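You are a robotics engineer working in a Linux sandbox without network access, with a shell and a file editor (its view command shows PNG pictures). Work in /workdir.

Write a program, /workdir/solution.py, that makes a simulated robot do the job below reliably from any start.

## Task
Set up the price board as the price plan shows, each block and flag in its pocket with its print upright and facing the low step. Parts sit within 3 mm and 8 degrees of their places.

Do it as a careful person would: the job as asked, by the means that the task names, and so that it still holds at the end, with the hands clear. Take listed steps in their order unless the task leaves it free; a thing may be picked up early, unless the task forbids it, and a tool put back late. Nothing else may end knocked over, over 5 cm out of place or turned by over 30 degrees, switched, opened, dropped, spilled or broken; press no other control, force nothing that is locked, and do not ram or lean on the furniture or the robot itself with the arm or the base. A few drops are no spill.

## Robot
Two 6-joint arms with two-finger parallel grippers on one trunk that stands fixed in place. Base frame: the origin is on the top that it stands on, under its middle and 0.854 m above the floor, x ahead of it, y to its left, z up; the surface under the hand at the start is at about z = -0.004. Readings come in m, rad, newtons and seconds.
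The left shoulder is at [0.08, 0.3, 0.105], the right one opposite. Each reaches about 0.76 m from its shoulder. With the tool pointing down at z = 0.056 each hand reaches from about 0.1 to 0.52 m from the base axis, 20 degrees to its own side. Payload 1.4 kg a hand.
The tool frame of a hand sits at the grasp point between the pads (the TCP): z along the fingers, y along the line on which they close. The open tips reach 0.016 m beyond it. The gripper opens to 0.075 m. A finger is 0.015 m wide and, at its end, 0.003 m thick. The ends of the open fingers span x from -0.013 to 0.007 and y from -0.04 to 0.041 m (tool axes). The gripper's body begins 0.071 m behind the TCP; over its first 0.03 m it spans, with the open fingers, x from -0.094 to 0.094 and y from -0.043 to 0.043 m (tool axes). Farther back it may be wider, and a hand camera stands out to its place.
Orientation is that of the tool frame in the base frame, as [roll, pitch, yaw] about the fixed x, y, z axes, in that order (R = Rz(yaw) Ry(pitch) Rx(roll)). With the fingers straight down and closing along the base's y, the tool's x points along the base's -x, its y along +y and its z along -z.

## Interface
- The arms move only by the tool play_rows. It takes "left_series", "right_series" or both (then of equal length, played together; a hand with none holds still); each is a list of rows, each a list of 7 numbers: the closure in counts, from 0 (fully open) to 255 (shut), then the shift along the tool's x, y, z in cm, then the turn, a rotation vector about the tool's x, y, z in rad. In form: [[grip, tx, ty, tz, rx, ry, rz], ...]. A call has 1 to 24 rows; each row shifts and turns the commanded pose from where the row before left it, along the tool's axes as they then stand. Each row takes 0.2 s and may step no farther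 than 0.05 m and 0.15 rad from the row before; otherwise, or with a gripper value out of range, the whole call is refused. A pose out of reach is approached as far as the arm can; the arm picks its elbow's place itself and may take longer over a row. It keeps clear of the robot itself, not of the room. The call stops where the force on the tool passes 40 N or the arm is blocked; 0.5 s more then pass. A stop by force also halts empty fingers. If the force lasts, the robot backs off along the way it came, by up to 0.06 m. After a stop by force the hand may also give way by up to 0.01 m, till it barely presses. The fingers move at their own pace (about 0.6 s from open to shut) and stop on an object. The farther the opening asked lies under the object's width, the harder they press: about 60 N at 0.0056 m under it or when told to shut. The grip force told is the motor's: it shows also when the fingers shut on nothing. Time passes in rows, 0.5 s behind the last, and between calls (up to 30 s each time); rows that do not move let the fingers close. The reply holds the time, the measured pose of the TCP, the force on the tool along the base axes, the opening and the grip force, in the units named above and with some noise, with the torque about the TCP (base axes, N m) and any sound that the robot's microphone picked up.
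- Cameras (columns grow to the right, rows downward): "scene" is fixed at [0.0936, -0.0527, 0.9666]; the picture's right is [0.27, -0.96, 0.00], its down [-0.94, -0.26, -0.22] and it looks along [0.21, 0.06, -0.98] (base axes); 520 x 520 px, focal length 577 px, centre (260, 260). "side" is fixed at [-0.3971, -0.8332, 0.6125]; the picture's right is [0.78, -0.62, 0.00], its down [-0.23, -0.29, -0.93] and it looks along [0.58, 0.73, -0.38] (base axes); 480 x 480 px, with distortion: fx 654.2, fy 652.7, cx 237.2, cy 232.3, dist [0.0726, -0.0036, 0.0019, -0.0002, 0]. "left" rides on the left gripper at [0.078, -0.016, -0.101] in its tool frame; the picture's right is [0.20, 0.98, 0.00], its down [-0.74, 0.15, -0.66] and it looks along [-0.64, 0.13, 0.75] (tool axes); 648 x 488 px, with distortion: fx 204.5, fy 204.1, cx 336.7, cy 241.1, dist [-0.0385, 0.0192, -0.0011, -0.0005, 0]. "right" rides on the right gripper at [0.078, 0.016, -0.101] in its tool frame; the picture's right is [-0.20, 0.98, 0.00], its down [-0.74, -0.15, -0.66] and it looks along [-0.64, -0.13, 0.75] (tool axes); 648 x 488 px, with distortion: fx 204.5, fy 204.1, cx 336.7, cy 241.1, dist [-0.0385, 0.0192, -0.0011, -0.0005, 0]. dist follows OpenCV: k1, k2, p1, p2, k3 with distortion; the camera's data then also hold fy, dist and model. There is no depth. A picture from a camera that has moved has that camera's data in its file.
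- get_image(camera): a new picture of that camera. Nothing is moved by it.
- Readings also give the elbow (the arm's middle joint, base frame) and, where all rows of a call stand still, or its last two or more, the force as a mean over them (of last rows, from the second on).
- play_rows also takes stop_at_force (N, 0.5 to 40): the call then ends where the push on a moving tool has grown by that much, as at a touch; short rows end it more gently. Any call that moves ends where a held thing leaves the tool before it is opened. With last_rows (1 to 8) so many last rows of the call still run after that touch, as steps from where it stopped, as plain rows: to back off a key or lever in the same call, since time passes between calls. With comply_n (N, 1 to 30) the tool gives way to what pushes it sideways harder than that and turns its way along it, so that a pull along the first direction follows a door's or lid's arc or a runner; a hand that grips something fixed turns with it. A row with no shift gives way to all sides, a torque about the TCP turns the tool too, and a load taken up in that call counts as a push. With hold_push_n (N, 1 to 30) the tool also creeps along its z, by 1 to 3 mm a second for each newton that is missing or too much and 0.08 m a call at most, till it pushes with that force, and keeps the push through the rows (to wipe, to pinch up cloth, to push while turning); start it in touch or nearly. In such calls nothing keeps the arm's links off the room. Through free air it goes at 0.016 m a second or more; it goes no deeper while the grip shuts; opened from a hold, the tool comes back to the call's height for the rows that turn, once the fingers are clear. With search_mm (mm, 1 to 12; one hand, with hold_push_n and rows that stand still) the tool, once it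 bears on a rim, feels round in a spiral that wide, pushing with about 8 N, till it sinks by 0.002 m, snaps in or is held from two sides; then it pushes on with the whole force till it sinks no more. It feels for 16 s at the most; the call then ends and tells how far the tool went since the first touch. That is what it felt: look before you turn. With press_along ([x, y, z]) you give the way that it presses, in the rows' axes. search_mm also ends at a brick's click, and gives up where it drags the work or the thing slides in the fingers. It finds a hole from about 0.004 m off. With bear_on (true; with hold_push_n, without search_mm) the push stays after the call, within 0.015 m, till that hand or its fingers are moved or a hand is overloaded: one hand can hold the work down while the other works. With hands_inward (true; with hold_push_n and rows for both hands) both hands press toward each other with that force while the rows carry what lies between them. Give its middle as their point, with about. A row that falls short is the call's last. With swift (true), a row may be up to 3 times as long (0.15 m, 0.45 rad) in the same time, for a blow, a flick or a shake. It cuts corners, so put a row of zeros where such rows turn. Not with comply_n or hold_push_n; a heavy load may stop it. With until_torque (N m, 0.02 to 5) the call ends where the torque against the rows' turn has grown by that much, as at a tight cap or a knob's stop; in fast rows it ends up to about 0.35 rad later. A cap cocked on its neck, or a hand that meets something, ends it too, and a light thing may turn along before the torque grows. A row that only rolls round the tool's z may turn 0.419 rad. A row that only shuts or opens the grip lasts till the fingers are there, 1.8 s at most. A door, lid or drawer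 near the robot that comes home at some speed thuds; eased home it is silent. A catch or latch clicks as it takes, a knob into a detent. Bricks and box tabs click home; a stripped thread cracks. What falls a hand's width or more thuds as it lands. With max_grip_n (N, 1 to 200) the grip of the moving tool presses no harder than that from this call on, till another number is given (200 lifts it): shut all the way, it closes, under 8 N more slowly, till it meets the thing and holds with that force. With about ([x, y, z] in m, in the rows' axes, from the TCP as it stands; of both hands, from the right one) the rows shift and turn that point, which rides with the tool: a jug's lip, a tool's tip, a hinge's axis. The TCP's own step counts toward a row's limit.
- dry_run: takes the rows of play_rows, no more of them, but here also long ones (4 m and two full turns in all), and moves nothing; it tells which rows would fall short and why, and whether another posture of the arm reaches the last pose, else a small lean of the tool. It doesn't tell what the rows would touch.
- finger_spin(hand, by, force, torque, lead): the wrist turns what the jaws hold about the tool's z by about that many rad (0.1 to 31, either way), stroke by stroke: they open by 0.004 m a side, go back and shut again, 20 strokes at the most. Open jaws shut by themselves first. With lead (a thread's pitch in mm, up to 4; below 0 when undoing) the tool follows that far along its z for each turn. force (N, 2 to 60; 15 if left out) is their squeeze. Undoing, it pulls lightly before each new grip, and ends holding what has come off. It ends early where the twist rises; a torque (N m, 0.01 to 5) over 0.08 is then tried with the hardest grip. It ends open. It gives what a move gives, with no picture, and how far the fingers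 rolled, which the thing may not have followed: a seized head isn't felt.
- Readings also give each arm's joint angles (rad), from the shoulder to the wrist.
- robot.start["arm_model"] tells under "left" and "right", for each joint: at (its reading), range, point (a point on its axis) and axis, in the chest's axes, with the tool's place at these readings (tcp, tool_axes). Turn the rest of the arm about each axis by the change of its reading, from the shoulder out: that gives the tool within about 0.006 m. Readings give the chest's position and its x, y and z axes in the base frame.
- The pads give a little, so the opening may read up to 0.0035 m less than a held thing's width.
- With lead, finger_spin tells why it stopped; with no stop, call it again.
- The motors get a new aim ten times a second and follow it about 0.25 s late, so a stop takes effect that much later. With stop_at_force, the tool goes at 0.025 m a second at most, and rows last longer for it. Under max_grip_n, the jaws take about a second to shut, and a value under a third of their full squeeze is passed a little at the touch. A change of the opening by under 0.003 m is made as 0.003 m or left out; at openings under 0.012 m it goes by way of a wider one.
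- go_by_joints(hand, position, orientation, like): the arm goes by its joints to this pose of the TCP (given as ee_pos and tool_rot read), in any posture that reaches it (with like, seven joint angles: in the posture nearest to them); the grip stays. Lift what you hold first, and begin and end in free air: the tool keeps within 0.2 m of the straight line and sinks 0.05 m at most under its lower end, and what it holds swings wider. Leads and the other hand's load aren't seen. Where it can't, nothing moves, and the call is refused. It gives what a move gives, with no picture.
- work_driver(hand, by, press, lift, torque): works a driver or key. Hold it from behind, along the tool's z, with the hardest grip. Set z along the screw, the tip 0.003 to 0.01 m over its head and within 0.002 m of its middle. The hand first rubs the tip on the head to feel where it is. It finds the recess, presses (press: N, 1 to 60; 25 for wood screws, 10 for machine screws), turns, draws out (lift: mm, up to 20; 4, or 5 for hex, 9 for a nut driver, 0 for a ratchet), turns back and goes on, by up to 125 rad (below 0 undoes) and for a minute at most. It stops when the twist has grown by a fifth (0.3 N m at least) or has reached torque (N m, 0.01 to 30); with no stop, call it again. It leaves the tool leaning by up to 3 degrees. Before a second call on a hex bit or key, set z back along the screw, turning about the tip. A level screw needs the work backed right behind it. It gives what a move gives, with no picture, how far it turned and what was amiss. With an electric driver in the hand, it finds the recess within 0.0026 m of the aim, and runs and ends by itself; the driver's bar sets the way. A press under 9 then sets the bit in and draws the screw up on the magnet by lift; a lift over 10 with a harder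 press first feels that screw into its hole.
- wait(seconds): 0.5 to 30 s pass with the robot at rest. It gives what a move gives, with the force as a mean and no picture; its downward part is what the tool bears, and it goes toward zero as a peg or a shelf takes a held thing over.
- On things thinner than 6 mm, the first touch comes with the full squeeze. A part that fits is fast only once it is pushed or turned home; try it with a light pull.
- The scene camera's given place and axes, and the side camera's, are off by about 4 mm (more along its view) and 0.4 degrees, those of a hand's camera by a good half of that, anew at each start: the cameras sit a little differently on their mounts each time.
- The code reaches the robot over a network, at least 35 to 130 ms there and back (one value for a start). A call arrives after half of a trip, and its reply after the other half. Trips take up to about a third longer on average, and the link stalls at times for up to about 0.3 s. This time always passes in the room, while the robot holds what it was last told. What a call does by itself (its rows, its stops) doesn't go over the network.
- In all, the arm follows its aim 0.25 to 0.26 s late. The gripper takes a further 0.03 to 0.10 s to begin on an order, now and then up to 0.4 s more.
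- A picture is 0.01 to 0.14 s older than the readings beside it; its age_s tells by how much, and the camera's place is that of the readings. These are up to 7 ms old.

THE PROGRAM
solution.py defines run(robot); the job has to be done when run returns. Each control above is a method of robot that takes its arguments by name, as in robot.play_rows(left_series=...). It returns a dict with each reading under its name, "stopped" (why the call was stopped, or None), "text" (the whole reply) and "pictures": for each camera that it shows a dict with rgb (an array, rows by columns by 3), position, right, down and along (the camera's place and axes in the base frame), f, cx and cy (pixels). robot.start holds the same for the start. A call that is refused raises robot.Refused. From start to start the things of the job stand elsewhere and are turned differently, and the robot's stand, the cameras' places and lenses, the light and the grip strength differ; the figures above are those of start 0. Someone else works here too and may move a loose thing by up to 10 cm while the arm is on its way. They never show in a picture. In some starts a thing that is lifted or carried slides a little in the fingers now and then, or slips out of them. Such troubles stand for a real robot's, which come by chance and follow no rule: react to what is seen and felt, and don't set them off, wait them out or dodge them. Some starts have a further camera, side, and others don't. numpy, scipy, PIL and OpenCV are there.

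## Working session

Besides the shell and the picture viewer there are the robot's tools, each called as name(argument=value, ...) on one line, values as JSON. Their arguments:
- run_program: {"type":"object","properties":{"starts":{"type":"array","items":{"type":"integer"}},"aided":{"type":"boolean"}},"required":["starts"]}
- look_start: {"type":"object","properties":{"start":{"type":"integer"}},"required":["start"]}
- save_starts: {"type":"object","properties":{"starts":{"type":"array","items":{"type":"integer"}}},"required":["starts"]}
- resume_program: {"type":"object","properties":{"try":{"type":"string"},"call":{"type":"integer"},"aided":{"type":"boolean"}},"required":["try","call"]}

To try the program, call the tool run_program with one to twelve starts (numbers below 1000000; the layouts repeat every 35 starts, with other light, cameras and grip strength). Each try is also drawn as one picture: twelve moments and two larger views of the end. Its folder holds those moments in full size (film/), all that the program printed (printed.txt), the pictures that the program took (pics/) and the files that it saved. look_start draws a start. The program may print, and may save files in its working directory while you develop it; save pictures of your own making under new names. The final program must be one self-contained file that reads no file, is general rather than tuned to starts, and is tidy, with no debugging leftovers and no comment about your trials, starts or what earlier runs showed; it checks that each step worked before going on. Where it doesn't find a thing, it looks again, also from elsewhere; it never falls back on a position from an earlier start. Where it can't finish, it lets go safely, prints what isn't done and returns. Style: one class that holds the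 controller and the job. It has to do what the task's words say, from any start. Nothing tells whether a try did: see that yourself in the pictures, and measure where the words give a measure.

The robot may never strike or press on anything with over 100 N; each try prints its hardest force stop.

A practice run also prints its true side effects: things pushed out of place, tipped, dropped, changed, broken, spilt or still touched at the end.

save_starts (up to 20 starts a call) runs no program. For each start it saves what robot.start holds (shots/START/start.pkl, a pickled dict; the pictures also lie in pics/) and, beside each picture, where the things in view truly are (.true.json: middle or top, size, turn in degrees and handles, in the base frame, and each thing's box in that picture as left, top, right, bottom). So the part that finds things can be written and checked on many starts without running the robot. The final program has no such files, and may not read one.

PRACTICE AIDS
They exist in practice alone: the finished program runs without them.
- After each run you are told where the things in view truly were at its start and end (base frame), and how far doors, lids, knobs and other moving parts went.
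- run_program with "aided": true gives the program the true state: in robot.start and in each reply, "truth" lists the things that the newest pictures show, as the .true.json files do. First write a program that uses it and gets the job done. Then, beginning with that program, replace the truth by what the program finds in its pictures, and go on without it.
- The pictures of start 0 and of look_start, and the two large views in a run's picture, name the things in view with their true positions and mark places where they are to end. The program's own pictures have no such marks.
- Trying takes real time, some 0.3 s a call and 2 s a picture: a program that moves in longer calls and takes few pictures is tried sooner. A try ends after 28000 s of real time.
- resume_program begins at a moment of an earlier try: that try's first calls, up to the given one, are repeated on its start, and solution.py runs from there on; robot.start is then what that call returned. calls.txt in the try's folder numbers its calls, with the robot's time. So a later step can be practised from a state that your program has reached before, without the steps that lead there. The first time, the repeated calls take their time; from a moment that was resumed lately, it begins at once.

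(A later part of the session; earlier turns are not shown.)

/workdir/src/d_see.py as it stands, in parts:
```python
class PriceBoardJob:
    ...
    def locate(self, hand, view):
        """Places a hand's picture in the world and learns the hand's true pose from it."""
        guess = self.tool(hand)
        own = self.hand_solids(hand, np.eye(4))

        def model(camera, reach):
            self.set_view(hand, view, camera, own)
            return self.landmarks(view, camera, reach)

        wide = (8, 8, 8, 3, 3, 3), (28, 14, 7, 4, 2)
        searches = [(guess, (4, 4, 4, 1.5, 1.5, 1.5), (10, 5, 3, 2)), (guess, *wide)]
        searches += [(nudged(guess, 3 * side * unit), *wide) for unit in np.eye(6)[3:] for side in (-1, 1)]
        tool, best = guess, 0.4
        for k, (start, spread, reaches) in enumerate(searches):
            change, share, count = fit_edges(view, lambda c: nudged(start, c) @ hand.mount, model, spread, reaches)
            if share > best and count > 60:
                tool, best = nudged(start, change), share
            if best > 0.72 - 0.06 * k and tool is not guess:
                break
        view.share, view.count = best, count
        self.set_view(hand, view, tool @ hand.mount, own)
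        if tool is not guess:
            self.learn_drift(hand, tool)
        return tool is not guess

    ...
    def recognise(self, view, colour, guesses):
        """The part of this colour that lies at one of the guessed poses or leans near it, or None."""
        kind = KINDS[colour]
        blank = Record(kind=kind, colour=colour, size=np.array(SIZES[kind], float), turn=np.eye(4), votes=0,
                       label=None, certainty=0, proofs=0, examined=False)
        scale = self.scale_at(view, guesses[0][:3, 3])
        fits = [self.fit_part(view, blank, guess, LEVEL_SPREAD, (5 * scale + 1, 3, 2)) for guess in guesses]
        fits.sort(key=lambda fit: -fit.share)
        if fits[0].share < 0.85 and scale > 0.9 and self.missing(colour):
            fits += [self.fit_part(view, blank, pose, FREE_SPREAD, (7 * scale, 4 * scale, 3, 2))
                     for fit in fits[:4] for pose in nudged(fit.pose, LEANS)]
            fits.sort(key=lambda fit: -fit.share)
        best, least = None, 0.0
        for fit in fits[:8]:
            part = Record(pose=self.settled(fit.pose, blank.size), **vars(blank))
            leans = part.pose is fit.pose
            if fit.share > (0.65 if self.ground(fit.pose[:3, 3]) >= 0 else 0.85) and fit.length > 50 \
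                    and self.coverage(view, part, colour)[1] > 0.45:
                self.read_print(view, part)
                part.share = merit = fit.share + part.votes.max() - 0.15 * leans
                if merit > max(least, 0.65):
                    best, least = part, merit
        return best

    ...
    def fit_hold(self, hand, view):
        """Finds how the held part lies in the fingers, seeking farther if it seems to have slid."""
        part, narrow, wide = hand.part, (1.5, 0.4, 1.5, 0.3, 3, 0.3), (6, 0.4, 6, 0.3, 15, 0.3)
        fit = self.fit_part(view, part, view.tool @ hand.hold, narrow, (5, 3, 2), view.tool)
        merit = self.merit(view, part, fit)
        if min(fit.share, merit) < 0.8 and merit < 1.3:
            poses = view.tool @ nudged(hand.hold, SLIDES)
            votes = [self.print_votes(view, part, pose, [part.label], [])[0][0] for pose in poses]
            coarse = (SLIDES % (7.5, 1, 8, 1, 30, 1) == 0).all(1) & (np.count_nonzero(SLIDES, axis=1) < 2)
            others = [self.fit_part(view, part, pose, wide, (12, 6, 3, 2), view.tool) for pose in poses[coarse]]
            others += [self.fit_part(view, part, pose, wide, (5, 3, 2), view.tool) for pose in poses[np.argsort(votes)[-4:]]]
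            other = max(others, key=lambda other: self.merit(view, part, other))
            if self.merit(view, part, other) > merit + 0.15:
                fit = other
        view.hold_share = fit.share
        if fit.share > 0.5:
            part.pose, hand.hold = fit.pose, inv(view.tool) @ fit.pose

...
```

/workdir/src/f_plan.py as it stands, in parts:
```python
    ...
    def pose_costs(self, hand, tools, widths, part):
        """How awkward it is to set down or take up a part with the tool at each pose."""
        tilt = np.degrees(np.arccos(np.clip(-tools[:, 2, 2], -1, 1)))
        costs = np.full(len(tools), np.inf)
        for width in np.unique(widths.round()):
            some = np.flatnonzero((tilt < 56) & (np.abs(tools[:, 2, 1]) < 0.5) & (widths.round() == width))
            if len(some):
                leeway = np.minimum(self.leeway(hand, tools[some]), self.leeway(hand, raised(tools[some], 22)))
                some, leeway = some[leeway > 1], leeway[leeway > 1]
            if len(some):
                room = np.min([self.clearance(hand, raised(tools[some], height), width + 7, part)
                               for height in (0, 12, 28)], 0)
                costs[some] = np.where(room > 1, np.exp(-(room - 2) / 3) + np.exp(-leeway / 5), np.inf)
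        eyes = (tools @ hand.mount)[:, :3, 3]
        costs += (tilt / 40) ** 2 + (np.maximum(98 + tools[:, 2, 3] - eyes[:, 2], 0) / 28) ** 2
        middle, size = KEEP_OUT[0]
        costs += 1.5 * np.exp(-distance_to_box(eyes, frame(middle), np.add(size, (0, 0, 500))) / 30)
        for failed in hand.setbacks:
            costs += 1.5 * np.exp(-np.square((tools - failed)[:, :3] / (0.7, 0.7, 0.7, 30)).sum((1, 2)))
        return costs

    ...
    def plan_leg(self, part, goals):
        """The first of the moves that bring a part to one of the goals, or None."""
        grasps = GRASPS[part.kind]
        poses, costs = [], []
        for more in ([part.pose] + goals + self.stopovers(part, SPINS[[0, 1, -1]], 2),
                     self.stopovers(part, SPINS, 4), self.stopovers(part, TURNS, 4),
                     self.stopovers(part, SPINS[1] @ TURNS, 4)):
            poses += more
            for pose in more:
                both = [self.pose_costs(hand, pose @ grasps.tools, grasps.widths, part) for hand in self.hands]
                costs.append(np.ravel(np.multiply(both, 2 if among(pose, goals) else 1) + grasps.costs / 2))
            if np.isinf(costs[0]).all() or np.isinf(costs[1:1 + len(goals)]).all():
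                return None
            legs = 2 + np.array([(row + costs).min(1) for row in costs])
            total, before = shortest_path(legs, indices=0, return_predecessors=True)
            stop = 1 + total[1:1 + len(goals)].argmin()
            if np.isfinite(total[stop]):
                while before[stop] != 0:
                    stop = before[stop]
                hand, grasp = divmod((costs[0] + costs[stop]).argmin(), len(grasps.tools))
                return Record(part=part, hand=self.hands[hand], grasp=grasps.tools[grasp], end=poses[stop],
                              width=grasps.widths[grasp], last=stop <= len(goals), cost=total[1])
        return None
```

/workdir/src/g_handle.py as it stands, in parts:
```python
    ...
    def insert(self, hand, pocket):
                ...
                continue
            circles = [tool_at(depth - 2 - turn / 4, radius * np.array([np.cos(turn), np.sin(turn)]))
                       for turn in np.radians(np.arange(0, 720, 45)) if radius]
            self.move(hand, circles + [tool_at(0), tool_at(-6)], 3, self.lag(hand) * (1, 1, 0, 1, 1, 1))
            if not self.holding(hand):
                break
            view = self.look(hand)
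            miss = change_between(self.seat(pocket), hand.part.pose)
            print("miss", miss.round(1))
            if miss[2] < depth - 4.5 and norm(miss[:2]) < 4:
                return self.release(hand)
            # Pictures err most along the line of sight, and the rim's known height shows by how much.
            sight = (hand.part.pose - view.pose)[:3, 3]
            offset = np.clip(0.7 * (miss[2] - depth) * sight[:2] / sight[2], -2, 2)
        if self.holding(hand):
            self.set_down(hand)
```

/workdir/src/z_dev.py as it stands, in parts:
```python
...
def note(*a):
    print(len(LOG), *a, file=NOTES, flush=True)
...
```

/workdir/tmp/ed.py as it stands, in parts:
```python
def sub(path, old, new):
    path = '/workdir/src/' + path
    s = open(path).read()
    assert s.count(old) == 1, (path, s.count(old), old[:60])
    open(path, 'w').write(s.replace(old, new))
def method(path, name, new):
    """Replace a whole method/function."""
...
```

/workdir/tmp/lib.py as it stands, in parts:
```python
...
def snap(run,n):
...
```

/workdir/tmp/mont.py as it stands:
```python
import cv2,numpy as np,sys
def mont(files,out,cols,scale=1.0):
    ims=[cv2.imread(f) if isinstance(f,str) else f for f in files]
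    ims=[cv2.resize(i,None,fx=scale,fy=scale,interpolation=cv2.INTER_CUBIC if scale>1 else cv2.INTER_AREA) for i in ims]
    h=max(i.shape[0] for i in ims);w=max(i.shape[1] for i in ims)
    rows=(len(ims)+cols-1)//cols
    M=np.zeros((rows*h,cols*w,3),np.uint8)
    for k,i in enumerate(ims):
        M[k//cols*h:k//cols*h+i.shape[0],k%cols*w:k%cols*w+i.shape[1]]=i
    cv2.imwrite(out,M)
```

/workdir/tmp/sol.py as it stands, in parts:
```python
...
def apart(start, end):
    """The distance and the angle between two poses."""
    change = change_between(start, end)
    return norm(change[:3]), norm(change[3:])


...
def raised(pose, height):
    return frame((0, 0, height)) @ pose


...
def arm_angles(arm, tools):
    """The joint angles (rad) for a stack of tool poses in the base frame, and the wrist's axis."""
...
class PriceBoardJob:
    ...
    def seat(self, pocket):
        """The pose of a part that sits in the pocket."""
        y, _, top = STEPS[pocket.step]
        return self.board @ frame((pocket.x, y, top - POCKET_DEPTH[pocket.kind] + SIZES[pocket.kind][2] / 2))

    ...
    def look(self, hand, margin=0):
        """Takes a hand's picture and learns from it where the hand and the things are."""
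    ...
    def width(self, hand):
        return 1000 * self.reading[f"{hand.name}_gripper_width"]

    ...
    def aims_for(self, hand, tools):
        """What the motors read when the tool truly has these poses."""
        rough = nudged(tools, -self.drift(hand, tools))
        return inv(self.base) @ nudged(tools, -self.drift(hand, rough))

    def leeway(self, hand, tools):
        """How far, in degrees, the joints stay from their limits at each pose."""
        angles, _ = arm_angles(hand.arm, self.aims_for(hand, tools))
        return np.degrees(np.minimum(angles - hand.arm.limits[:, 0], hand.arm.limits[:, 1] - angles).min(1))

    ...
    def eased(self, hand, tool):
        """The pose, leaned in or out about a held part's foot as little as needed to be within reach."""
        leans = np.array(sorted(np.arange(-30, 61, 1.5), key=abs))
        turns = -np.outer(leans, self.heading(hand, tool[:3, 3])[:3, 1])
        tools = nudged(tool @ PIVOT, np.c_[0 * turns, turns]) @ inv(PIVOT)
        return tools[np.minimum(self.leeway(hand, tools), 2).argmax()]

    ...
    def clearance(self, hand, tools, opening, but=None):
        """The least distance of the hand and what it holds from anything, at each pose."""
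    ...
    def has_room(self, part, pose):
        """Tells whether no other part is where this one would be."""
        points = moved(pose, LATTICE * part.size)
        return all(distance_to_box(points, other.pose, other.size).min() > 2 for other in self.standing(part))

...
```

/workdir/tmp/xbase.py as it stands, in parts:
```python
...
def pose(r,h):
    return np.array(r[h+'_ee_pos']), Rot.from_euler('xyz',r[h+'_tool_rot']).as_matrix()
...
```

```bash
cd /workdir && cat src/z_dev.py exp/full.py; cat tmp/lib.py tmp/ed.py tmp/rep.py; ls; ls runs 2>/dev/null | tail -20
```

```text
import pickle, time, traceback, copy
SNAPS = {}
LOG = []
NOTES = open("notes.txt", "w")
np.set_printoptions(precision=1, suppress=True, linewidth=200)
def note(*a):
    print(len(LOG), *a, file=NOTES, flush=True)
class Tap:
    def __init__(s, robot):
        s.r, s.start, s.Refused = robot, robot.start, robot.Refused
    def __getattr__(s, name):
        def call(**kw):
            out = getattr(s.r, name)(**kw)
            LOG.append((name, kw, out))
            if out.get("stopped") or "out of reach" in out["text"] or any("sound" in k or "heard" in k for k in out):
                note("REPLY", out.get("stopped"), [(k, v) for k, v in out.items() if "reach" in k or "sound" in k or "heard" in k])
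            return out
        return call
def wrap(name, show):
    old = getattr(PriceBoardJob, name)
    def new(self, *a, **k):
        pre = show(self, None, True, *a, **k)
        out = old(self, *a, **k)
        show(self, out, pre if pre is not None else False, *a, **k)
        return out
    setattr(PriceBoardJob, name, new)
def pname(J, p):
    return dict((id(k.label), n) for k, n in zip(J.pockets, "BRS521959888sn")).get(id(p.label), "?")
def s_look(J, v, pre, hand, margin=0):
    if pre is True:
        SNAPS[len(LOG) + 1] = copy.deepcopy({k: v for k, v in J.__dict__.items() if k not in ("robot", "reading") and not callable(v)}, {id(l): l for l in J.labels + [h.view for h in J.hands]})
        return (J.tool(hand), hand.hold, J.board)
    note("look", hand.name[0], v.tool[:3, 3].round(), int(v.placed), "%.2f" % v.share, v.count, "inn", change_between(pre[0], v.tool),
         *(("hold %.2f" % v.hold_share, change_between(pre[1], hand.hold)) if hand.part else ()), "brd", int(v.shows_board), change_between(pre[2], J.board)[[0, 1, 5]])
wrap("look", s_look)
wrap("forget", lambda J, o, pre, p: note("forget", pname(J, p), p.pose[:3, 3]) if pre is True else None)
def s_pick(J, o, pre, leg):
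    if pre is True:
        g = leg.grasp
        note("PICK", pname(J, leg.part), leg.part.pose[:3, 3], "cert %.2f" % leg.part.certainty, leg.hand.name, "uvw"[np.abs(g[:3, 1]).argmax()], round(np.degrees(np.arccos(-g[2, 2]))), "to", leg.end[:3, 3], "t=%.0f" % J.reading["time_s"])
    else:
        note("picked", o, "w %.1f" % J.width(leg.hand), leg.hand.hold[:3, 3] if o else "")
wrap("pick", s_pick)
def s_disc(J, o, pre, v, colour, margin=0):
    if pre is True: return (len(J.parts),)
    for p in J.parts[pre[0]:]:
        if len(LOG) > 5: note("NEW", pname(J, p), change_between(np.eye(4), p.pose), "share %.2f cert %.2f" % (p.share, p.certainty))
wrap("discover", s_disc)
for _n in ("search", "examine", "inspect", "set_down", "overview"):
    wrap(_n, lambda J, o, pre, *a, _n=_n: note(_n.upper(), "ASIDE" if _n == "set_down" and len(a) == 1 else "") if pre is True else None)
def s_ins(J, o, pre, hand, pk):
    if pre is True: return (hand.part,)
    note("SEATED", J.sits_in(pre[0], pk) and among(pre[0], J.parts), change_between(J.seat(pk), pre[0].pose))
wrap("insert", s_ins)
wrap("can_reach", lambda J, o, pre, h, t: note("BLOCKED", h.name, t[:3, 3]) if pre is not True and not o else None)
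wrap("read_plan", lambda J, o, pre, v: note("PLAN", o, len(J.labels)) if pre is not True else None)
def run(robot):
    tap = Tap(robot)
    t0 = time.time()
    try:
        main(tap)
    except Exception:
        traceback.print_exc(file=NOTES); print(traceback.format_exc()[-600:])
    note("END real %.0f cpu %.0f" % (time.time() - t0, time.process_time()))
    for _, _, out in LOG:
        for p in out.get("pictures", {}).values():
            p["rgb"] = cv2.imencode(".png", p["rgb"])[1]
    pickle.dump((robot.start, LOG, SNAPS), open("log.pkl", "wb"))
def main(robot):
    J = PriceBoardJob(robot)
    J.run()
    note("OPEN", len(J.open_pockets()), "parts", len(J.parts))
    J.picture("scene")
import sys,glob,pickle,time
sys.path.insert(0,'/workdir/tmp')
open('/workdir/tmp/sol.py','w').write(''.join(open(f).read() for f in sorted(glob.glob('/workdir/src/[a-y]_*.py'))))
from sol import *
import sol, geo
from mont import mont
np.set_printoptions(precision=2,suppress=True,linewidth=200)
def overlay(J,v,extra=None,k=1):
    im=np.clip(v.rgb,0,255).astype(np.uint8)[...,::-1].copy()
    im=cv2.resize(im,None,fx=k,fy=k,interpolation=cv2.INTER_CUBIC)
    e,s=J.landmarks(v,v.pose,2) if extra is None else extra
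    f=find_edges(v,v.pose,e,s,2)
    if f is None: return im
    P=pixels(v,f.points); m=((P-f.spots)*f.normal).sum(1)
    for p,w,d in zip(P,f.weight,m):
        c=(0,0,255) if w==0 else (0,255,0) if abs(d)<0.5 else (0,255,255) if d>0 else (255,255,0)
        x,y=((p+.5)*k).astype(int); im[y:y+2,x:x+2]=c
    return im
import copy
_cache={}
def runlog(run):
    if run not in _cache: _cache[run]=pickle.load(open(glob.glob(f'/workdir/runs/{run}/log.pkl')[0],'rb'))
    return _cache[run]
def pic(run,n):
    name,kw,out=runlog(run)[1][n-1]; p=dict(out['pictures'][kw['camera']]); p['rgb']=cv2.imdecode(p['rgb'],1); return p
def snap(run,n):
    st,L,S=runlog(run)
    J=PriceBoardJob.__new__(PriceBoardJob); J.__dict__.update(copy.deepcopy(S[n]))
    J.reading=[o for nm,_,o in L[:n] if nm!='get_image'][-1]
    cam=L[n-1][1]['camera']
    if ('K',run) not in _cache:
        K=PriceBoardJob(Record(start=st)); v=make_view(pic(run,3)); K.find_tray(v); K.read_plan(v); _cache['K',run]=K
    for p,q in zip(J.pockets[::-1],_cache['K',run].pockets[::-1]): p.label.ink=q.label.ink
    J.__dict__.setdefault('tray',np.eye(4))
    for h in J.hands: h.__dict__.setdefault('setbacks',[])
    for p in J.parts: p.__dict__.setdefault('proofs',0)
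    J.robot=Record(get_image=lambda camera:{'pictures':{camera:pic(run,n)}})
    return J,J.hands[cam=='right']
def draw(J,v,k=1):
    im=overlay(J,v,None,k)
    for h in J.hands:
        if h.part:
            for p,*_ in box_edges(h.part.pose,h.part.size,v.pose[:3,3],'any','other',1.5,True):
                x,y=((pixels(v,p)+.5)*k).astype(int); im[y:y+1,x:x+1]=(255,0,255)
    return im
def sub(path, old, new):
    path = '/workdir/src/' + path
    s = open(path).read()
    assert s.count(old) == 1, (path, s.count(old), old[:60])
    open(path, 'w').write(s.replace(old, new))
def method(path, name, new):
    """Replace a whole method/function."""
    import re
    path = '/workdir/src/' + path
    s = open(path).read()
    m = re.search(r'^( *)def %s\(.*?(?=^\s*\n(?:\1def |\1@|\1# ----|[A-Za-z])|\Z)' % name, s, re.S | re.M)
    assert m, name
    open(path, 'w').write(s[:m.start()] + new.lstrip('\n') + s[m.end():])
import sys,glob,re,shutil,os
for d in sorted(glob.glob(f'/workdir/runs/{sys.argv[1]}*')):
    if os.path.exists(d+'/log.pkl') and '011_' not in d: shutil.rmtree(d+'/pics',ignore_errors=True)
    if not os.path.exists(d+'/notes.txt'): continue
    out=[]
    for l in open(d+'/notes.txt'):
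        l=re.sub(r'\[\s+','[',re.sub(r'\s+',' ',l.strip())); w=l.split()
        if len(w)<2 or not w[0].isdigit(): out.append('\n'+l); continue
        n,k=w[:2]; vec=[[float(x) for x in v.split()] for v in re.findall(r'\[([-\d. ]+)\]',l)]
        if k=='look':
            m=re.search(r'\] (\d) ([\d.]+) (\d+)',l); h=re.search(r'hold ([\d.]+)',l)
            if m[1]=='0' or float(m[2])<0.55: out.append(f'<{n} view {m[1]} {m[2]} {m[3]}>')
            if h and (float(h[1])<0.6 or max(map(abs,vec[2][:3]))>3 or max(map(abs,vec[2][3:]))>5): out.append(f'<{n} hold {h[1]} {vec[2][0]} {vec[2][2]} {vec[2][4]}>')
        elif k=='PICK':
            m=re.search(r'(left|right) (\w) (\d+)',l); out.append(f'| {n}:{w[2]} {m[1][0].upper()}{m[2]}{m[3]}')
        elif k=='picked':
            if w[2]=='False': out.append('NOPICK')
        elif k=='miss': out.append('m%.0f'%vec[0][2])
        elif k=='SEATED': out.append('ok' if w[2]=='True' else f'UNSEATED{n}{vec[0]}')
        elif k=='SET_DOWN' and len(w)==2: out.append('dn')
        elif k=='NEW' and int(n)<28: out.append('+'+w[2])
        elif k=='NEW': out.append(f'NEW{n} {w[2]} '+str([round(x) for x in vec[0]]).replace(' ',''))
        elif k=='forget': out.append(f'forget{n} {w[2]}')
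        elif k=='PLAN': out.append('P'+w[2][0]+w[3])
        else: out.append(l[:150])
    print(d.split('/')[-1],' '.join(out),'\n')
__pycache__
build.sh
exp
pics
runs
shots
solution.py
src
start0
tmp
010_start16
010_start19
010_start33
010_start7
011_start1
011_start24
011_start25
011_start33
012_start24
012_start25
013_start24
013_start25
014_start38
014_start40
014_start41
014_start43
014_start44
014_start45
014_start46
014_start47
```

```bash
cd /workdir && python3 - <<'E'
s=open('tmp/lib.py').read()
a=s.index("    if ('K',run) not in _cache:"); b=s.index("    J.__dict__.setdefault('tray'")
open('tmp/lib.py','w').write(s[:a]+s[b:])
E
for r in 38 41 45; do echo == $r; grep -n -B7 -A3 ASIDE runs/014_start$r/notes.txt | cut -c1-190 | head -24; done
```

```text
== 38
13-38 look l [ 36. -37.  91.] 1 0.92 513 inn [-0.2  0.7  0.1 -0.   0.1  0.1] brd 1 [-0. -0.  0.]
14-38 SEATED True [0. 0. 0. 0. 0. 0.]
15-41 PICK R [94.4 95.9 13. ] cert 0.86 right v 20 to [ 39.  -83.9  31. ] t=70
16-43 look r [102.  95.  60.] 1 0.84 395 inn [ 1.5 -2.1 -6.2  0.1 -1.8 -0.3] brd 1 [-0. -0.  0.]
17-47 picked True w 25.2 [-0.3  0.  17.9]
18-50 look r [ 49. -84.  87.] 1 0.91 307 inn [ 4.6 -0.1  1.4  0.7 -0.3 -0.3] hold 0.69 [-1.4 -0.3 -0.7  0.1  0.8 -0.1] brd 1 [-0.  0.  0.]
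19-53 look r [ 44. -84.  61.] 1 0.89 270 inn [ 0.7  0.3 -0.6 -0.1 -0.3  0.1] hold 0.90 [-0.1 -0.2  0.2  0.3  0.2  0.1] brd 1 [0.  0.1 0.1]
20:53 SET_DOWN ASIDE
21-56 look r [115.  85.  64.] 1 0.86 421 inn [-0.4  0.3  0.8  0.  -0.   0.2] hold 0.88 [-0.2 -0.2  0.   0.2 -1.   0.1] brd 1 [-0. -0. -0.]
22-61 look r [113.  87.  67.] 1 0.89 487 inn [-0.9 -0.3 -0.2 -0.  -0.  -0.1] brd 1 [ 0. -0.  0.]
23-61 SEATED False [ 69.1 169.1 -18.   -0.   -0.    0.5]
== 41
12-33 miss [ 0.8  0.6 -1.9  0.2 -0.9  0. ]
13-36 look l [ 37. -34.  93.] 1 0.84 524 inn [-0.2  0.4  0.1 -0.1 -0.1 -0. ] brd 1 [-0.  0.  0.]
14-36 SEATED True [0. 0. 0. 0. 0. 0.]
15-40 PICK R [94.3 97.9 13. ] cert 0.66 right v 20 to [ 38.3 -81.9  31. ] t=67
16-42 look r [104. 101.  73.] 1 0.85 472 inn [ 4.2  2.6  1.8 -1.3  0.1  0.4] brd 1 [ 0.  -0.   0.1]
17-45 picked True w 25.0 [ 0.7  0.  17. ]
18-48 look r [ 44. -81.  78.] 1 0.82 305 inn [ 0.2  1.1 -3.9 -0.5 -0.6  0.3] hold 0.77 [ 0.  -0.4 -0.2 -0.   0.3 -0.1] brd 1 [-0.  -0.1 -0.1]
19:49 SET_DOWN ASIDE
20-52 look r [94. 83. 62.] 1 0.89 407 inn [-2.  -0.5 -0.3 -0.   0.   0.2] hold 0.75 [-0.4 -0.2  0.1  0.1 -1.1  0. ] brd 1 [ 0. -0.  0.]
21-57 look r [98. 85. 61.] 1 0.85 440 inn [ 1.2  0.6 -0.7 -0.1 -0.  -0.1] brd 1 [ 0. -0.  0.]
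22-57 SEATED False [ 52.3 168.5 -18.   -0.   -0.   -0.3]
== 45
22-43 miss [-1.1  1.9 -0.5 -0.4 -0.1  0.2]
23-46 look l [ 37. -33.  92.] 1 0.87 516 inn [ 0.2  0.6 -0.1 -0.1 -0.1  0.1] brd 1 [-0. -0.  0.]
24-46 SEATED True [0. 0. 0. 0. 0. 0.]
25-49 PICK R [94.7 98.2 13. ] cert 0.64 right v 20 to [ 38.  -82.5  31. ] t=80
26-51 look r [104.  98.  58.] 1 0.69 401 inn [ 1.5  0.6 -7.  -2.8 -3.1  0.1] brd 1 [0. 0. 0.]
27-57 picked True w 25.2 [-0.7  0.  17.1]
28-60 look r [ 53. -83.  69.] 1 0.87 302 inn [  6.2   4.4 -12.6  -0.1  -1.4  -0.9] hold 0.79 [ 0.6 -0.2  0.4  0.2 -0.4  0. ] brd 1 [ 0.1 -0.1  0.1]
29:61 SET_DOWN ASIDE
30-64 look r [95. 86. 66.] 1 0.81 406 inn [-0.2  0.3 -0.6 -0.1  0.   0.1] hold 0.84 [-0.1 -0.2 -0.2  0.1 -0.4  0. ] brd 1 [ 0.  -0.   0.1]
31-69 look r [96. 83. 63.] 1 0.81 427 inn [-0.1  0.1 -0.5 -0.   0.1 -0. ] brd 1 [ 0. -0.  0.]
32-69 SEATED False [ 50.9 169.6 -18.   -0.    0.   -0.9]
```

```bash
cd /workdir && cat > tmp/t_lay.py <<'E'
from lib import *
for run,n in (('014_start38',53),('014_start41',48),('014_start45',60)):
    J,h=snap(run,n); v=J.look(h)
    pk=J.pockets[1]; pose=J.seat(pk)
    tools=np.array([raised(pose,z) for z in (0,2,12,22,36)])@inv(h.hold)
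    ang,_=arm_angles(h.arm,J.aims_for(h,tools))
    print(run,'room',J.has_room(h.part,pose),'leeway',J.leeway(h,tools),'eased',apart(tools[2],J.eased(h,tools[2])),'clear',J.clearance(h,tools,J.width(h)+5,h.part))
    print(np.degrees(ang[2]),np.degrees(h.arm.limits).T)
E
cd tmp && python3 t_lay.py
```

```text
014_start38 room True leeway [1.8  1.82 1.88 1.94 2.03] eased (np.float64(3.4262852688920846), np.float64(7.500000000000003)) clear [ 5.81  5.89 11.6  17.   23.26]
[ 42.85  15.33 106.41  48.47  71.12 116.12] [[-148.    -88.     28.08  -88.      2.   -118.  ]
 [ 173.    118.    175.     88.    178.    118.  ]]
014_start41 room True leeway [1.49 1.48 1.46 1.44 1.42] eased (np.float64(3.3987703885296003), np.float64(7.499999999999997)) clear [ 4.42  6.09 10.4  17.11 22.37]
[ 36.26  12.1  110.74  47.02  73.13 116.54] [[-148.    -88.     28.09  -88.      2.   -118.  ]
 [ 173.    118.    175.     88.    178.    118.  ]]
014_start45 room True leeway [1.3  1.31 1.35 1.38 1.43] eased (np.float64(3.4011579583414533), np.float64(7.500000000000001)) clear [ 5.29  6.21 11.27 17.27 23.1 ]
[ 38.09   8.2  114.21  43.86  70.57 116.65] [[-148.    -88.     28.09  -88.      2.   -118.  ]
 [ 173.    118.    175.     88.    178.    118.  ]]
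```

```bash
cd /workdir && cat tmp/t_planner.py
```

```text
from lib import *
for i in map(int,sys.argv[1:]):
    st=geo.load(i); J=PriceBoardJob(Record(start=st)); v=make_view(st['pictures']['scene'])
    J.find_tray(v),J.find_board(v); J.base=v.pose@inv(v.given)
    if not J.read_plan(v):
        J0=PriceBoardJob(Record(start=geo.load(0))); v0=make_view(geo.load(0)['pictures']['scene']); J0.find_tray(v0); J0.read_plan(v0); J.labels,J.pockets=J0.labels,J0.pockets
    lab={n:p.label for p,n in zip(J.pockets,'BRS521959888sn')}
    for n,u,w in [('B',0,0),('S',95,0),('R',190,0),('s',290,-32),('n',290,28),('8',-121,8),('8',-121,-50),('8',-121,-109),('5',-121,-168),('2',-121,-227),('5',-65,-50),('9',-65,-109),('1',-65,-168),('9',-65,-227)]:
        kind=KINDS[lab[n].colour]; size=np.array(SIZES[kind],float)
        J.parts.append(Record(n=n,kind=kind,colour=lab[n].colour,size=size,label=lab[n],pose=J.board@frame((u-200,w+164,size[2]/2))))
    t0=time.time(); s=''
    for pk in J.pockets:
        part=[p for p in J.parts if p.label is pk.label and not any(J.sits_in(p,q) for q in J.pockets)][-1]
        s+=' '+part.n+':'
        for k in range(4):
            leg=J.plan_leg(part,[J.seat(pk)])
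            if leg is None: s+='NONE'; break
            g=leg.grasp; s+='%s%s%d%s'%(leg.hand.name[0].upper(),'uvw'[np.abs(g[:3,1]).argmax()],round(np.degrees(np.arccos(-g[2,2]))),'' if norm(g[:3,3])<13 else "'")+('(%.1f)'%leg.cost if k==0 else '')
            part.pose=leg.end
            if leg.last: break
        part.pose=J.seat(pk)
    print(i,s,'%.1fs'%(time.time()-t0))
```

```bash
cd /workdir/tmp && python3 t_planner.py 0 3 6 10 13 17 21 28 && python3 - <<'E'
from ed import *
method('e_move.py','leeway','''
    def leeway(self, hand, tools, spare_roll=0):
        """How far, in degrees, the joints stay from their limits at each pose."""
        angles, _ = arm_angles(hand.arm, self.aims_for(hand, tools))
        margins = np.degrees(np.minimum(angles - hand.arm.limits[:, 0], hand.arm.limits[:, 1] - angles))
        return (margins - (0, 0, 0, 0, 0, spare_roll)).min(1)
''')
sub('f_plan.py','''                leeway = np.minimum(self.leeway(hand, tools[some]), self.leeway(hand, raised(tools[some], 22)))
''','''                leeway = np.min([self.leeway(hand, raised(tools[some], height), spare_roll=5)
                                 for height in (0, 22)], 0)
''')
E
echo; python3 t_planner.py 0 3 6 10 13 17 21 28
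```

```text
0  B:Lv5'(3.6) R:Rv0'(2.9) S:Rv5'(3.2) 5:Lu0'(4.8)Ru0' 2:Lu15'(3.9) 1:Ru5'(3.5) 9:Rv5'(3.2) 5:Lu0'(5.0)Rv0' 9:Lu0'(5.0)Rv0' 8:Lv0'(5.1)Rv0' 8:Lu0'(5.3)Rv0' 8:Lu0'(5.7)Rv0' s:Rv0'(2.2) n:Rv0'(2.2) 8.5s
3  B:Lv0'(3.1) R:Rv10'(5.5)Lv0' S:Lv0'(3.0) 5:Lu5'(3.5) 2:Lu0'(2.9) 1:Lu0'(2.8) 9:Lu10'(4.4) 5:Lv5'(3.8) 9:Lv5'(3.4) 8:Lv0'(5.2)Rv5' 8:Lu0'(5.4)Rv5' 8:Lu5'(5.6) s:Rv15'(3.3) n:Rv30'(4.7) 6.2s
6  B:Lv5'(3.3) R:Rv20'(4.9) S:Lv10'(4.0) 5:Lu0'(5.0)Ru0' 2:Lu20'(4.0) 1:Lu5'(3.3) 9:Lu20'(4.9) 5:Lu0'(5.1)Rv0' 9:Lv10'(4.5) 8:Lv0'(5.1)Rv0' 8:Lu0'(5.4)Rv0' 8:Lu0'(5.7)Rv0' s:Rv10'(2.8) n:Ru20'(7.2) 7.1s
10  B:Lv5'(3.4) R:Rv20'(5.1) S:Lv5'(3.5) 5:Lu0'(5.0)Ru0' 2:Lu15'(3.7) 1:Lu0'(3.3) 9:Lu15'(4.8) 5:Lu0'(5.0)Rv0' 9:Lv10'(4.5) 8:Lv0'(5.1)Rv0' 8:Lu0'(5.4)Rv0' 8:Lu0'(5.8)Rv0' s:Rv10'(2.9) n:Ru15'(4.5) 7.5s
13  B:Lv5'(3.5) R:Rv5'(3.1) S:Lv15'(4.9) 5:Lu0'(4.9)Ru0' 2:Lu20'(4.4) 1:Lv10'(3.6) 9:Rv10'(3.5) 5:Lu0'(5.0)Rv0' 9:Lu0'(5.0)Rv0' 8:Lv0'(5.1)Rv0' 8:Lu5'(5.2)Rv0' 8:Lu5'(5.5)Rv0' s:Rv5'(2.3) n:Rv5'(2.3) 8.7s
17  B:Lv5'(3.4) R:Rv5'(3.6) S:Lv10'(4.2) 5:Lu0'(4.9)Ru0' 2:Lu5'(4.1) 1:Lu0'(3.1) 9:Lu0'(5.0)Rv0' 5:Lu0'(5.0)Rv0' 9:Lv10'(4.3) 8:Lv0'(5.1)Rv0' 8:Lu0'(5.4)Rv0' 8:Lu0'(5.9)Rv0' s:Rv5'(2.6) n:Rv5'(2.4) 8.7s
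21  B:Lv5'(5.4)Rv0' R:Rv0'(3.2) S:Rv15'(5.9) 5:Lv0'(5.0)Ru0' 2:Lv0'(4.8)Ru0' 1:Lv10'(4.3) 9:Rv10'(4.4) 5:Lu0'(5.0)Rv0' 9:Lu0'(5.0)Rv0' 8:Lv0'(5.1)Rv0' 8:Lu0'(5.3)Rv0' 8:Lu5'(5.9)Rv0' s:Rv0'(2.5) n:Rv5'(2.3) 9.5s
28  B:Lv5'(3.3) R:Rv5'(3.6) S:Lv10'(3.8) 5:Lu0'(4.9)Ru0' 2:Lv10'(3.8) 1:Lu5'(3.3) 9:Rv15'(4.8) 5:Lu0'(5.0)Rv0' 9:Lv10'(4.5) 8:Lv0'(5.1)Rv0' 8:Lu5'(5.3)Rv0' 8:Lu5'(5.6)Rv0' s:Rv5'(2.6) n:Rv5'(2.5) 8.1s

0  B:Lv5'(3.6) R:Rv0'(2.9) S:Rv5'(3.2) 5:Lu0'(4.8)Ru0' 2:Lu20'(4.2) 1:Ru5'(3.5) 9:Rv5'(3.2) 5:Lu0'(5.0)Rv0' 9:Lu0'(5.0)Rv0' 8:Lv0'(5.1)Rv0' 8:Lu0'(5.3)Rv0' 8:Lu0'(5.7)Rv0' s:Rv0'(2.2) n:Rv0'(2.2) 8.7s
3  B:Lv0'(3.1) R:Rv10'(5.5)Lv0' S:Lv0'(3.0) 5:Lu5'(3.5) 2:Lu0'(2.9) 1:Lu0'(2.8) 9:Lv10'(4.4) 5:Lv5'(3.8) 9:Lv5'(3.4) 8:Lv0'(5.3)Rv0' 8:Lu0'(5.5)Rv0' 8:Lu5'(5.6) s:Ru10'(3.5) n:Rv30'(4.7) 6.3s
6  B:Lv5'(3.3) R:Rv10'(5.6)Rv0' S:Lv10'(4.0) 5:Lu0'(5.0)Ru0' 2:Lv10'(4.0) 1:Lu5'(3.3) 9:Lv0'(5.1)Rv0' 5:Lu0'(5.1)Rv0' 9:Lv10'(4.5) 8:Lv0'(5.2)Rv0' 8:Lu0'(5.4)Rv0' 8:Lu0'(5.8)Rv0' s:Rv15'(3.5) n:Ru20'(7.2) 8.3s
10  B:Lv5'(3.4) R:Rv10'(5.4)Rv0' S:Lv5'(3.5) 5:Lu0'(5.0)Ru0' 2:Lu20'(4.0) 1:Lu0'(3.3) 9:Lu15'(4.9) 5:Lv0'(5.1)Rv0' 9:Lv10'(4.5) 8:Lv0'(5.2)Rv0' 8:Lu0'(5.4)Rv0' 8:Lu0'(5.8)Rv0' s:Ru10'(3.1) n:Ru15'(4.5) 8.0s
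13  B:Lv5'(3.5) R:Rv5'(3.1) S:Lv15'(4.9) 5:Lu0'(4.9)Ru0' 2:Lu25'(4.8) 1:Lv10'(3.6) 9:Rv10'(3.5) 5:Lv0'(5.0)Rv0' 9:Lu0'(5.0)Rv0' 8:Lv0'(5.1)Rv0' 8:Lu5'(5.2)Rv0' 8:Lu5'(5.5)Rv0' s:Rv5'(2.3) n:Rv5'(2.4) 8.7s
17  B:Lv5'(3.4) R:Rv5'(3.6) S:Lv10'(4.2) 5:Lu0'(4.9)Ru0' 2:Lu5'(4.1) 1:Lu0'(3.1) 9:Lv0'(5.1)Rv0' 5:Lu0'(5.0)Rv0' 9:Lv10'(4.3) 8:Lv0'(5.1)Rv0' 8:Lu0'(5.4)Rv0' 8:Lu0'(5.9)Rv0' s:Rv5'(2.6) n:Rv10'(2.6) 8.1s
21  B:Lv5'(5.6)Rv0' R:Rv0'(3.2) S:Rv15'(5.9) 5:Lu0'(5.1)Ru0' 2:Lu0'(4.9)Ru0' 1:Lv10'(4.3) 9:Rv10'(4.4) 5:Lu0'(5.0)Rv0' 9:Lu0'(5.0)Rv0' 8:Lv0'(5.1)Rv0' 8:Lu0'(5.3)Rv0' 8:Lu5'(5.9)Rv0' s:Rv0'(2.5) n:Rv0'(2.4) 9.0s
28  B:Lv5'(3.3) R:Rv5'(3.6) S:Lv10'(3.8) 5:Lu0'(4.9)Ru0' 2:Lv10'(3.8) 1:Lu5'(3.3) 9:Rv15'(4.8) 5:Lu0'(5.0)Rv0' 9:Lv10'(4.5) 8:Lv0'(5.1)Rv0' 8:Lu5'(5.3)Rv0' 8:Lu0'(5.6)Rv0' s:Rv5'(2.6) n:Rv10'(2.6) 7.7s
```

```bash
cd /workdir && cat tmp/v.py; grep -n -E "^(5[0-9]|6[0-9]|7[0-9]|8[0-9]) " runs/014_start46/notes.txt | cut -c1-170; cd tmp; python3 v.py 014_start46:63,85 014_start40:70
```

```text
from lib import *
ims=[]
crop='-c' in sys.argv
for a in sys.argv[1:]:
    if a[0]=='-': continue
    run,idx=a.split(':')
    for n in map(int,idx.split(',')):
        J,h=snap(run,n); g=J.tool(h); v=J.look(h)
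        print(run,n,v.placed,'%.2f'%v.share,v.count,change_between(g,v.tool),getattr(v,'hold_share',''))
        im=draw(J,v,2)[250:650,440:870] if crop else draw(J,v)[:400]
        ims.append(cv2.putText(im.copy(),str(n),(5,20),0,.6,(0,255,255),2))
import os
if os.path.exists('m0.png'): os.remove('m0.png')
mont(ims,'m0.png',3 if crop else 2,1)
23:52 look r [ 41. -32.  71.] 1 0.84 382 inn [ 0.7  0.7 -0.2 -0.4 -0.2 -0. ] hold 0.95 [-0.1 -0.   0.1 -0.1 -0.1 -0.1] brd 1 [ 0. -0.  0.]
24:56 look r [ 40. -33.  56.] 1 0.79 362 inn [ 0.3 -0.5  0.4  0.4  0.  -0.3] hold 0.99 [-0.1  0.   0.1 -0.  -0.1 -0. ] brd 1 [ 0. -0.  0.]
25:56 miss [-0.8 -0.  -1.2  0.6  0.1 -0.4]
26:59 look r [ 41. -34.  91.] 1 0.81 431 inn [ 0.7  0.4 -0.2  0.2  0.1 -0.1] brd 1 [ 0. -0.  0.]
27:59 SEATED True [0. 0. 0. 0. 0. 0.]
28:59 EXAMINE 
29:63 forget R [96.2 81.4 13. ]
30:63 NEW R [95.8 99.9 13.   0.  -0.  -0.1] share 1.23 cert 0.52
31:63 look l [ 81.  40. 115.] 1 0.77 513 inn [ 1.6 -3.2  1.8  1.1  0.3  0.6] brd 1 [-0.  0.  0.]
32:67 PICK R [95.8 99.9 13. ] cert 0.52 right v 0 to [ 40.  -80.1  31. ] t=132
33:70 look r [ 95. 102.  64.] 1 0.77 351 inn [-0.8  0.8 -0.8  0.2  0.1  0.4] brd 1 [ 0.1 -0.  -0. ]
34:74 picked True w 25.1 [ 0.2 -0.  15.5]
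35:77 look r [ 40. -81.  84.] 1 0.85 387 inn [ 0.  -0.6  0.2  0.1  0.1  0.1] hold 0.93 [-1.3 -0.3  1.7 -0.1  0.4 -0.1] brd 1 [ 0. -0.  0.]
36:81 look r [ 41. -81.  60.] 1 0.84 353 inn [-0.4 -0.5  0.2  0.4  0.1  0.2] hold 0.90 [-0.2 -0.1  0.3 -0.2 -0.2  0. ] brd 1 [ 0. -0.  0.]
37:85 forget S [ -4.3 101.    8.4]
38:85 NEW S [ -0.1 101.1  13.    0.    0.    0. ] share 1.27 cert 0.32
39:85 look r [ 42. -80.  47.] 1 0.83 330 inn [ 0.2 -0.2 -0.1 -0.1 -0.1 -0.1] hold 0.90 [ 0.2  0.1 -0.2 -0.   0.2  0. ] brd 1 [-0. -0. -0.]
40:85 miss [ 0.3  0.7 -1.1  0.1  0.  -0.2]
41:88 look r [ 43. -80.  86.] 1 0.87 410 inn [ 0.1  0.5 -0.2 -0.  -0.1 -0. ] brd 1 [-0. -0.  0.]
42:88 SEATED True [0. 0. 0. 0. 0. 0.]
014_start46 63 True 0.77 513 [ 1.59 -3.17  1.81  1.05  0.32  0.59] 
014_start46 85 True 0.83 330 [ 0.21 -0.19 -0.08 -0.1  -0.08 -0.09] 0.8979636306722444
014_start40 70 True 0.75 426 [ 1.51  0.78 -0.98  0.12  0.02 -0.4 ] 
```

View /workdir/tmp/m0.png

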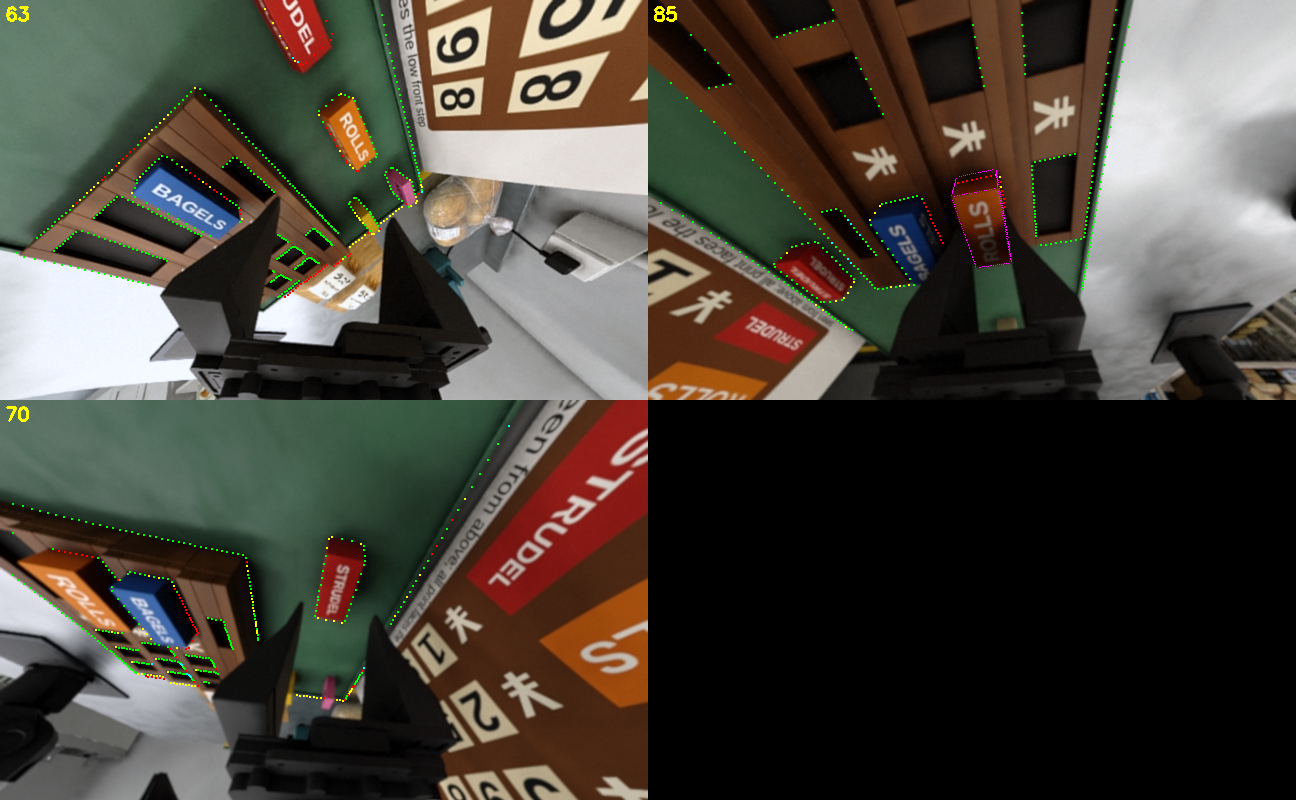

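```bash
cd /workdir/tmp && python3 - <<'E'
from ed import *
sub('g_handle.py','            print("miss", miss.round(1))\n','            note("miss", miss.round(1))  # DEV\n')
sub('d_see.py','        view.share, view.count = best, count\n','        view.share, view.count = best, count  # DEV\n')
sub('d_see.py','        view.hold_share = fit.share\n','        view.hold_share = fit.share  # DEV\n')
sub('d_see.py','''                part.share = merit = fit.share + part.votes.max() - 0.15 * leans
''','''                merit = fit.share + part.votes.max() - 0.15 * leans
                part.share = merit  # DEV
''')
sub('f_plan.py',', cost=total[1])',')')
E
sed -i "s/+('(%.1f)'%leg.cost if k==0 else '')//" t_planner.py
cd .. && cat > build.sh <<'E'
#!/bin/bash
# usage: build.sh [exp file]  -> dev build ; no arg -> final build
cd /workdir
if [ -n "$1" ]; then cat src/[a-x]_*.py src/z_dev.py $1 > solution.py; else cat src/[a-y]_*.py | grep -v '# DEV$' > solution.py; fi
python3 -m py_compile solution.py && wc -l solution.py
E
./build.sh; for f in src/[a-y]_*.py; do awk -v f=$f 'length>110{print f":"NR": "$0}' $f; done; python3 -m pyflakes solution.py 2>&1 | head
python3 - <<'E'
import re,collections
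s=open('/workdir/solution.py').read()
c=collections.Counter(re.findall(r'[A-Za-z_]\w*',s))
for n in re.findall(r'def (\w+)',s)+re.findall(r'\b[A-Z_]{3,}\b',s):
    if c[n]<2: print('unused',n)
for n in set(re.findall(r'(\w+)=',s))|set(re.findall(r'\.(\w+) =',s)):
    if c[n]<2: print('once',n)
E
```

```text
1525 solution.py
src/c_geom.py:252:     return numbers, float(match @ found.outline / max(found.outline.sum(), 1)), np.count_nonzero(found.outline)
src/c_geom.py:373: SLIDES = np.array(list(itertools.product(np.arange(-12, 13, 1.5), [0], (-4, 0, 4, 8), [0], range(-30, 31, 15), [0])))
src/d_see.py:156:             fits += [self.fit_board(view, guess @ frame(turn=(0, 0, turn)), (8, 4, 2, 2)) for turn in (0, 180)]
src/d_see.py:199:             change, share, count = fit_edges(view, lambda c: nudged(start, c) @ hand.mount, model, spread, reaches)
src/d_see.py:261:             if misfit > 0.2 or cv2.contourArea(cv2.convexHull(outline)) < 0.87 * a * b or brown[ring].mean() < 0.3:
src/d_see.py:284:             return box_edges(np.eye(4), part.size, camera[:3, 3], part.colour, "maybe other", 1.5, creases), others
src/d_see.py:295:         """How strongly a picture speaks for each label if the part has this pose, and how well it can tell."""
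src/d_see.py:310:             ink = cv2.GaussianBlur(ink_of(sample(view, spots).mean(2), 4 * width / part.size[0], seen), (0, 0), 0.6)[seen]
src/d_see.py:337:         part.votes = part.votes + np.array([self.print_votes(view, part, box @ turn, labels, solids + view.solids)[0]
src/d_see.py:370:             hull = cv2.convexHull((pixels(view, corners(pose, size)) - pixels(view, pose[:3, 3]) + pad).astype(np.float32))
src/d_see.py:371:             shape = cv2.fillConvexPoly(np.zeros((2 * pad + 1,) * 2, np.float32), hull.round().astype(np.int32), 1)
src/d_see.py:373:             _, score, _, at = cv2.minMaxLoc(cv2.matchTemplate(patch, shape / shape.sum() - 0.5 * ring / max(ring.sum(), 1), cv2.TM_CCORR))
src/d_see.py:458:         mask = np.uint8((likeness(view.rgb, colour) > 0.5) & (view.rgb.max(2) > 40) & self.tray_mask(view, margin))
src/d_see.py:460:         mask = cv2.morphologyEx(cv2.medianBlur(mask, 3), cv2.MORPH_CLOSE, np.ones((2 * int(2 * scale) + 3,) * 2))
src/d_see.py:473:                 if cv2.pointPolygonTest(cv2.convexHull(outline), pixels(view, seat[:3, 3]).tolist(), True) > -3:
src/d_see.py:505:             others = [self.fit_part(view, part, pose, wide, (12, 6, 3, 2), view.tool) for pose in poses[coarse]]
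src/d_see.py:506:             others += [self.fit_part(view, part, pose, wide, (5, 3, 2), view.tool) for pose in poses[np.argsort(votes)[-4:]]]
src/e_move.py:21:         weights = np.linalg.solve(terms @ terms.T + np.kron(nearness(keys, keys) + noise, np.diag(local)), gaps.ravel())
src/e_move.py:68:             points = np.r_[points, corners(hand.hold, hand.part.size), corners(hand.hold, hand.part.size * (0.3, 1, 1))]
src/e_move.py:131:             if norm(error * (1, 1, 0.4, 0.4, 0.4, 0.7)) < tolerance or not self.move(hand, [tool], 10, self.lag(hand)):
src/f_plan.py:55:                 both = [self.pose_costs(hand, pose @ grasps.tools, grasps.widths, part) for hand in self.hands]
src/g_handle.py:84:         self.move(hand, [self.eased(hand, raised(pose, height) @ inv(hand.hold)) for height in (20, 6, 1, -2, -4)], 8)
src/h_job.py:18:             safe = (self.clearance(hand, tools, FULL_OPENING) > 24) & (-tools[:, 2, 2] > np.cos(np.radians(lean + 26)))
src/h_job.py:39:         if self.find_tray(view) and (self.fit_board(view, self.board, (3, 2))[1] > 0.3 or self.find_board(view)):
src/h_job.py:59:         """Looks until each seated part's print has twice been seen in its place; forgets those never seen so."""
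src/h_job.py:113:         wanted = [(pocket, part) for pocket in sorted(self.open_pockets(), key=lambda pocket: pocket.tries // 5)
python3.13: No module named pyflakes
unused __init__
unused TCP
unused INTER_CUBIC
unused TM_CCOEFF_NORMED
unused RETR_CCOMP
unused CHAIN_APPROX_SIMPLE
unused INTER_LINEAR
unused TM_CCORR
unused MORPH_CLOSE
once borderMode
once return_predecessors
once default
once indices
once reverse
once constant_values
```

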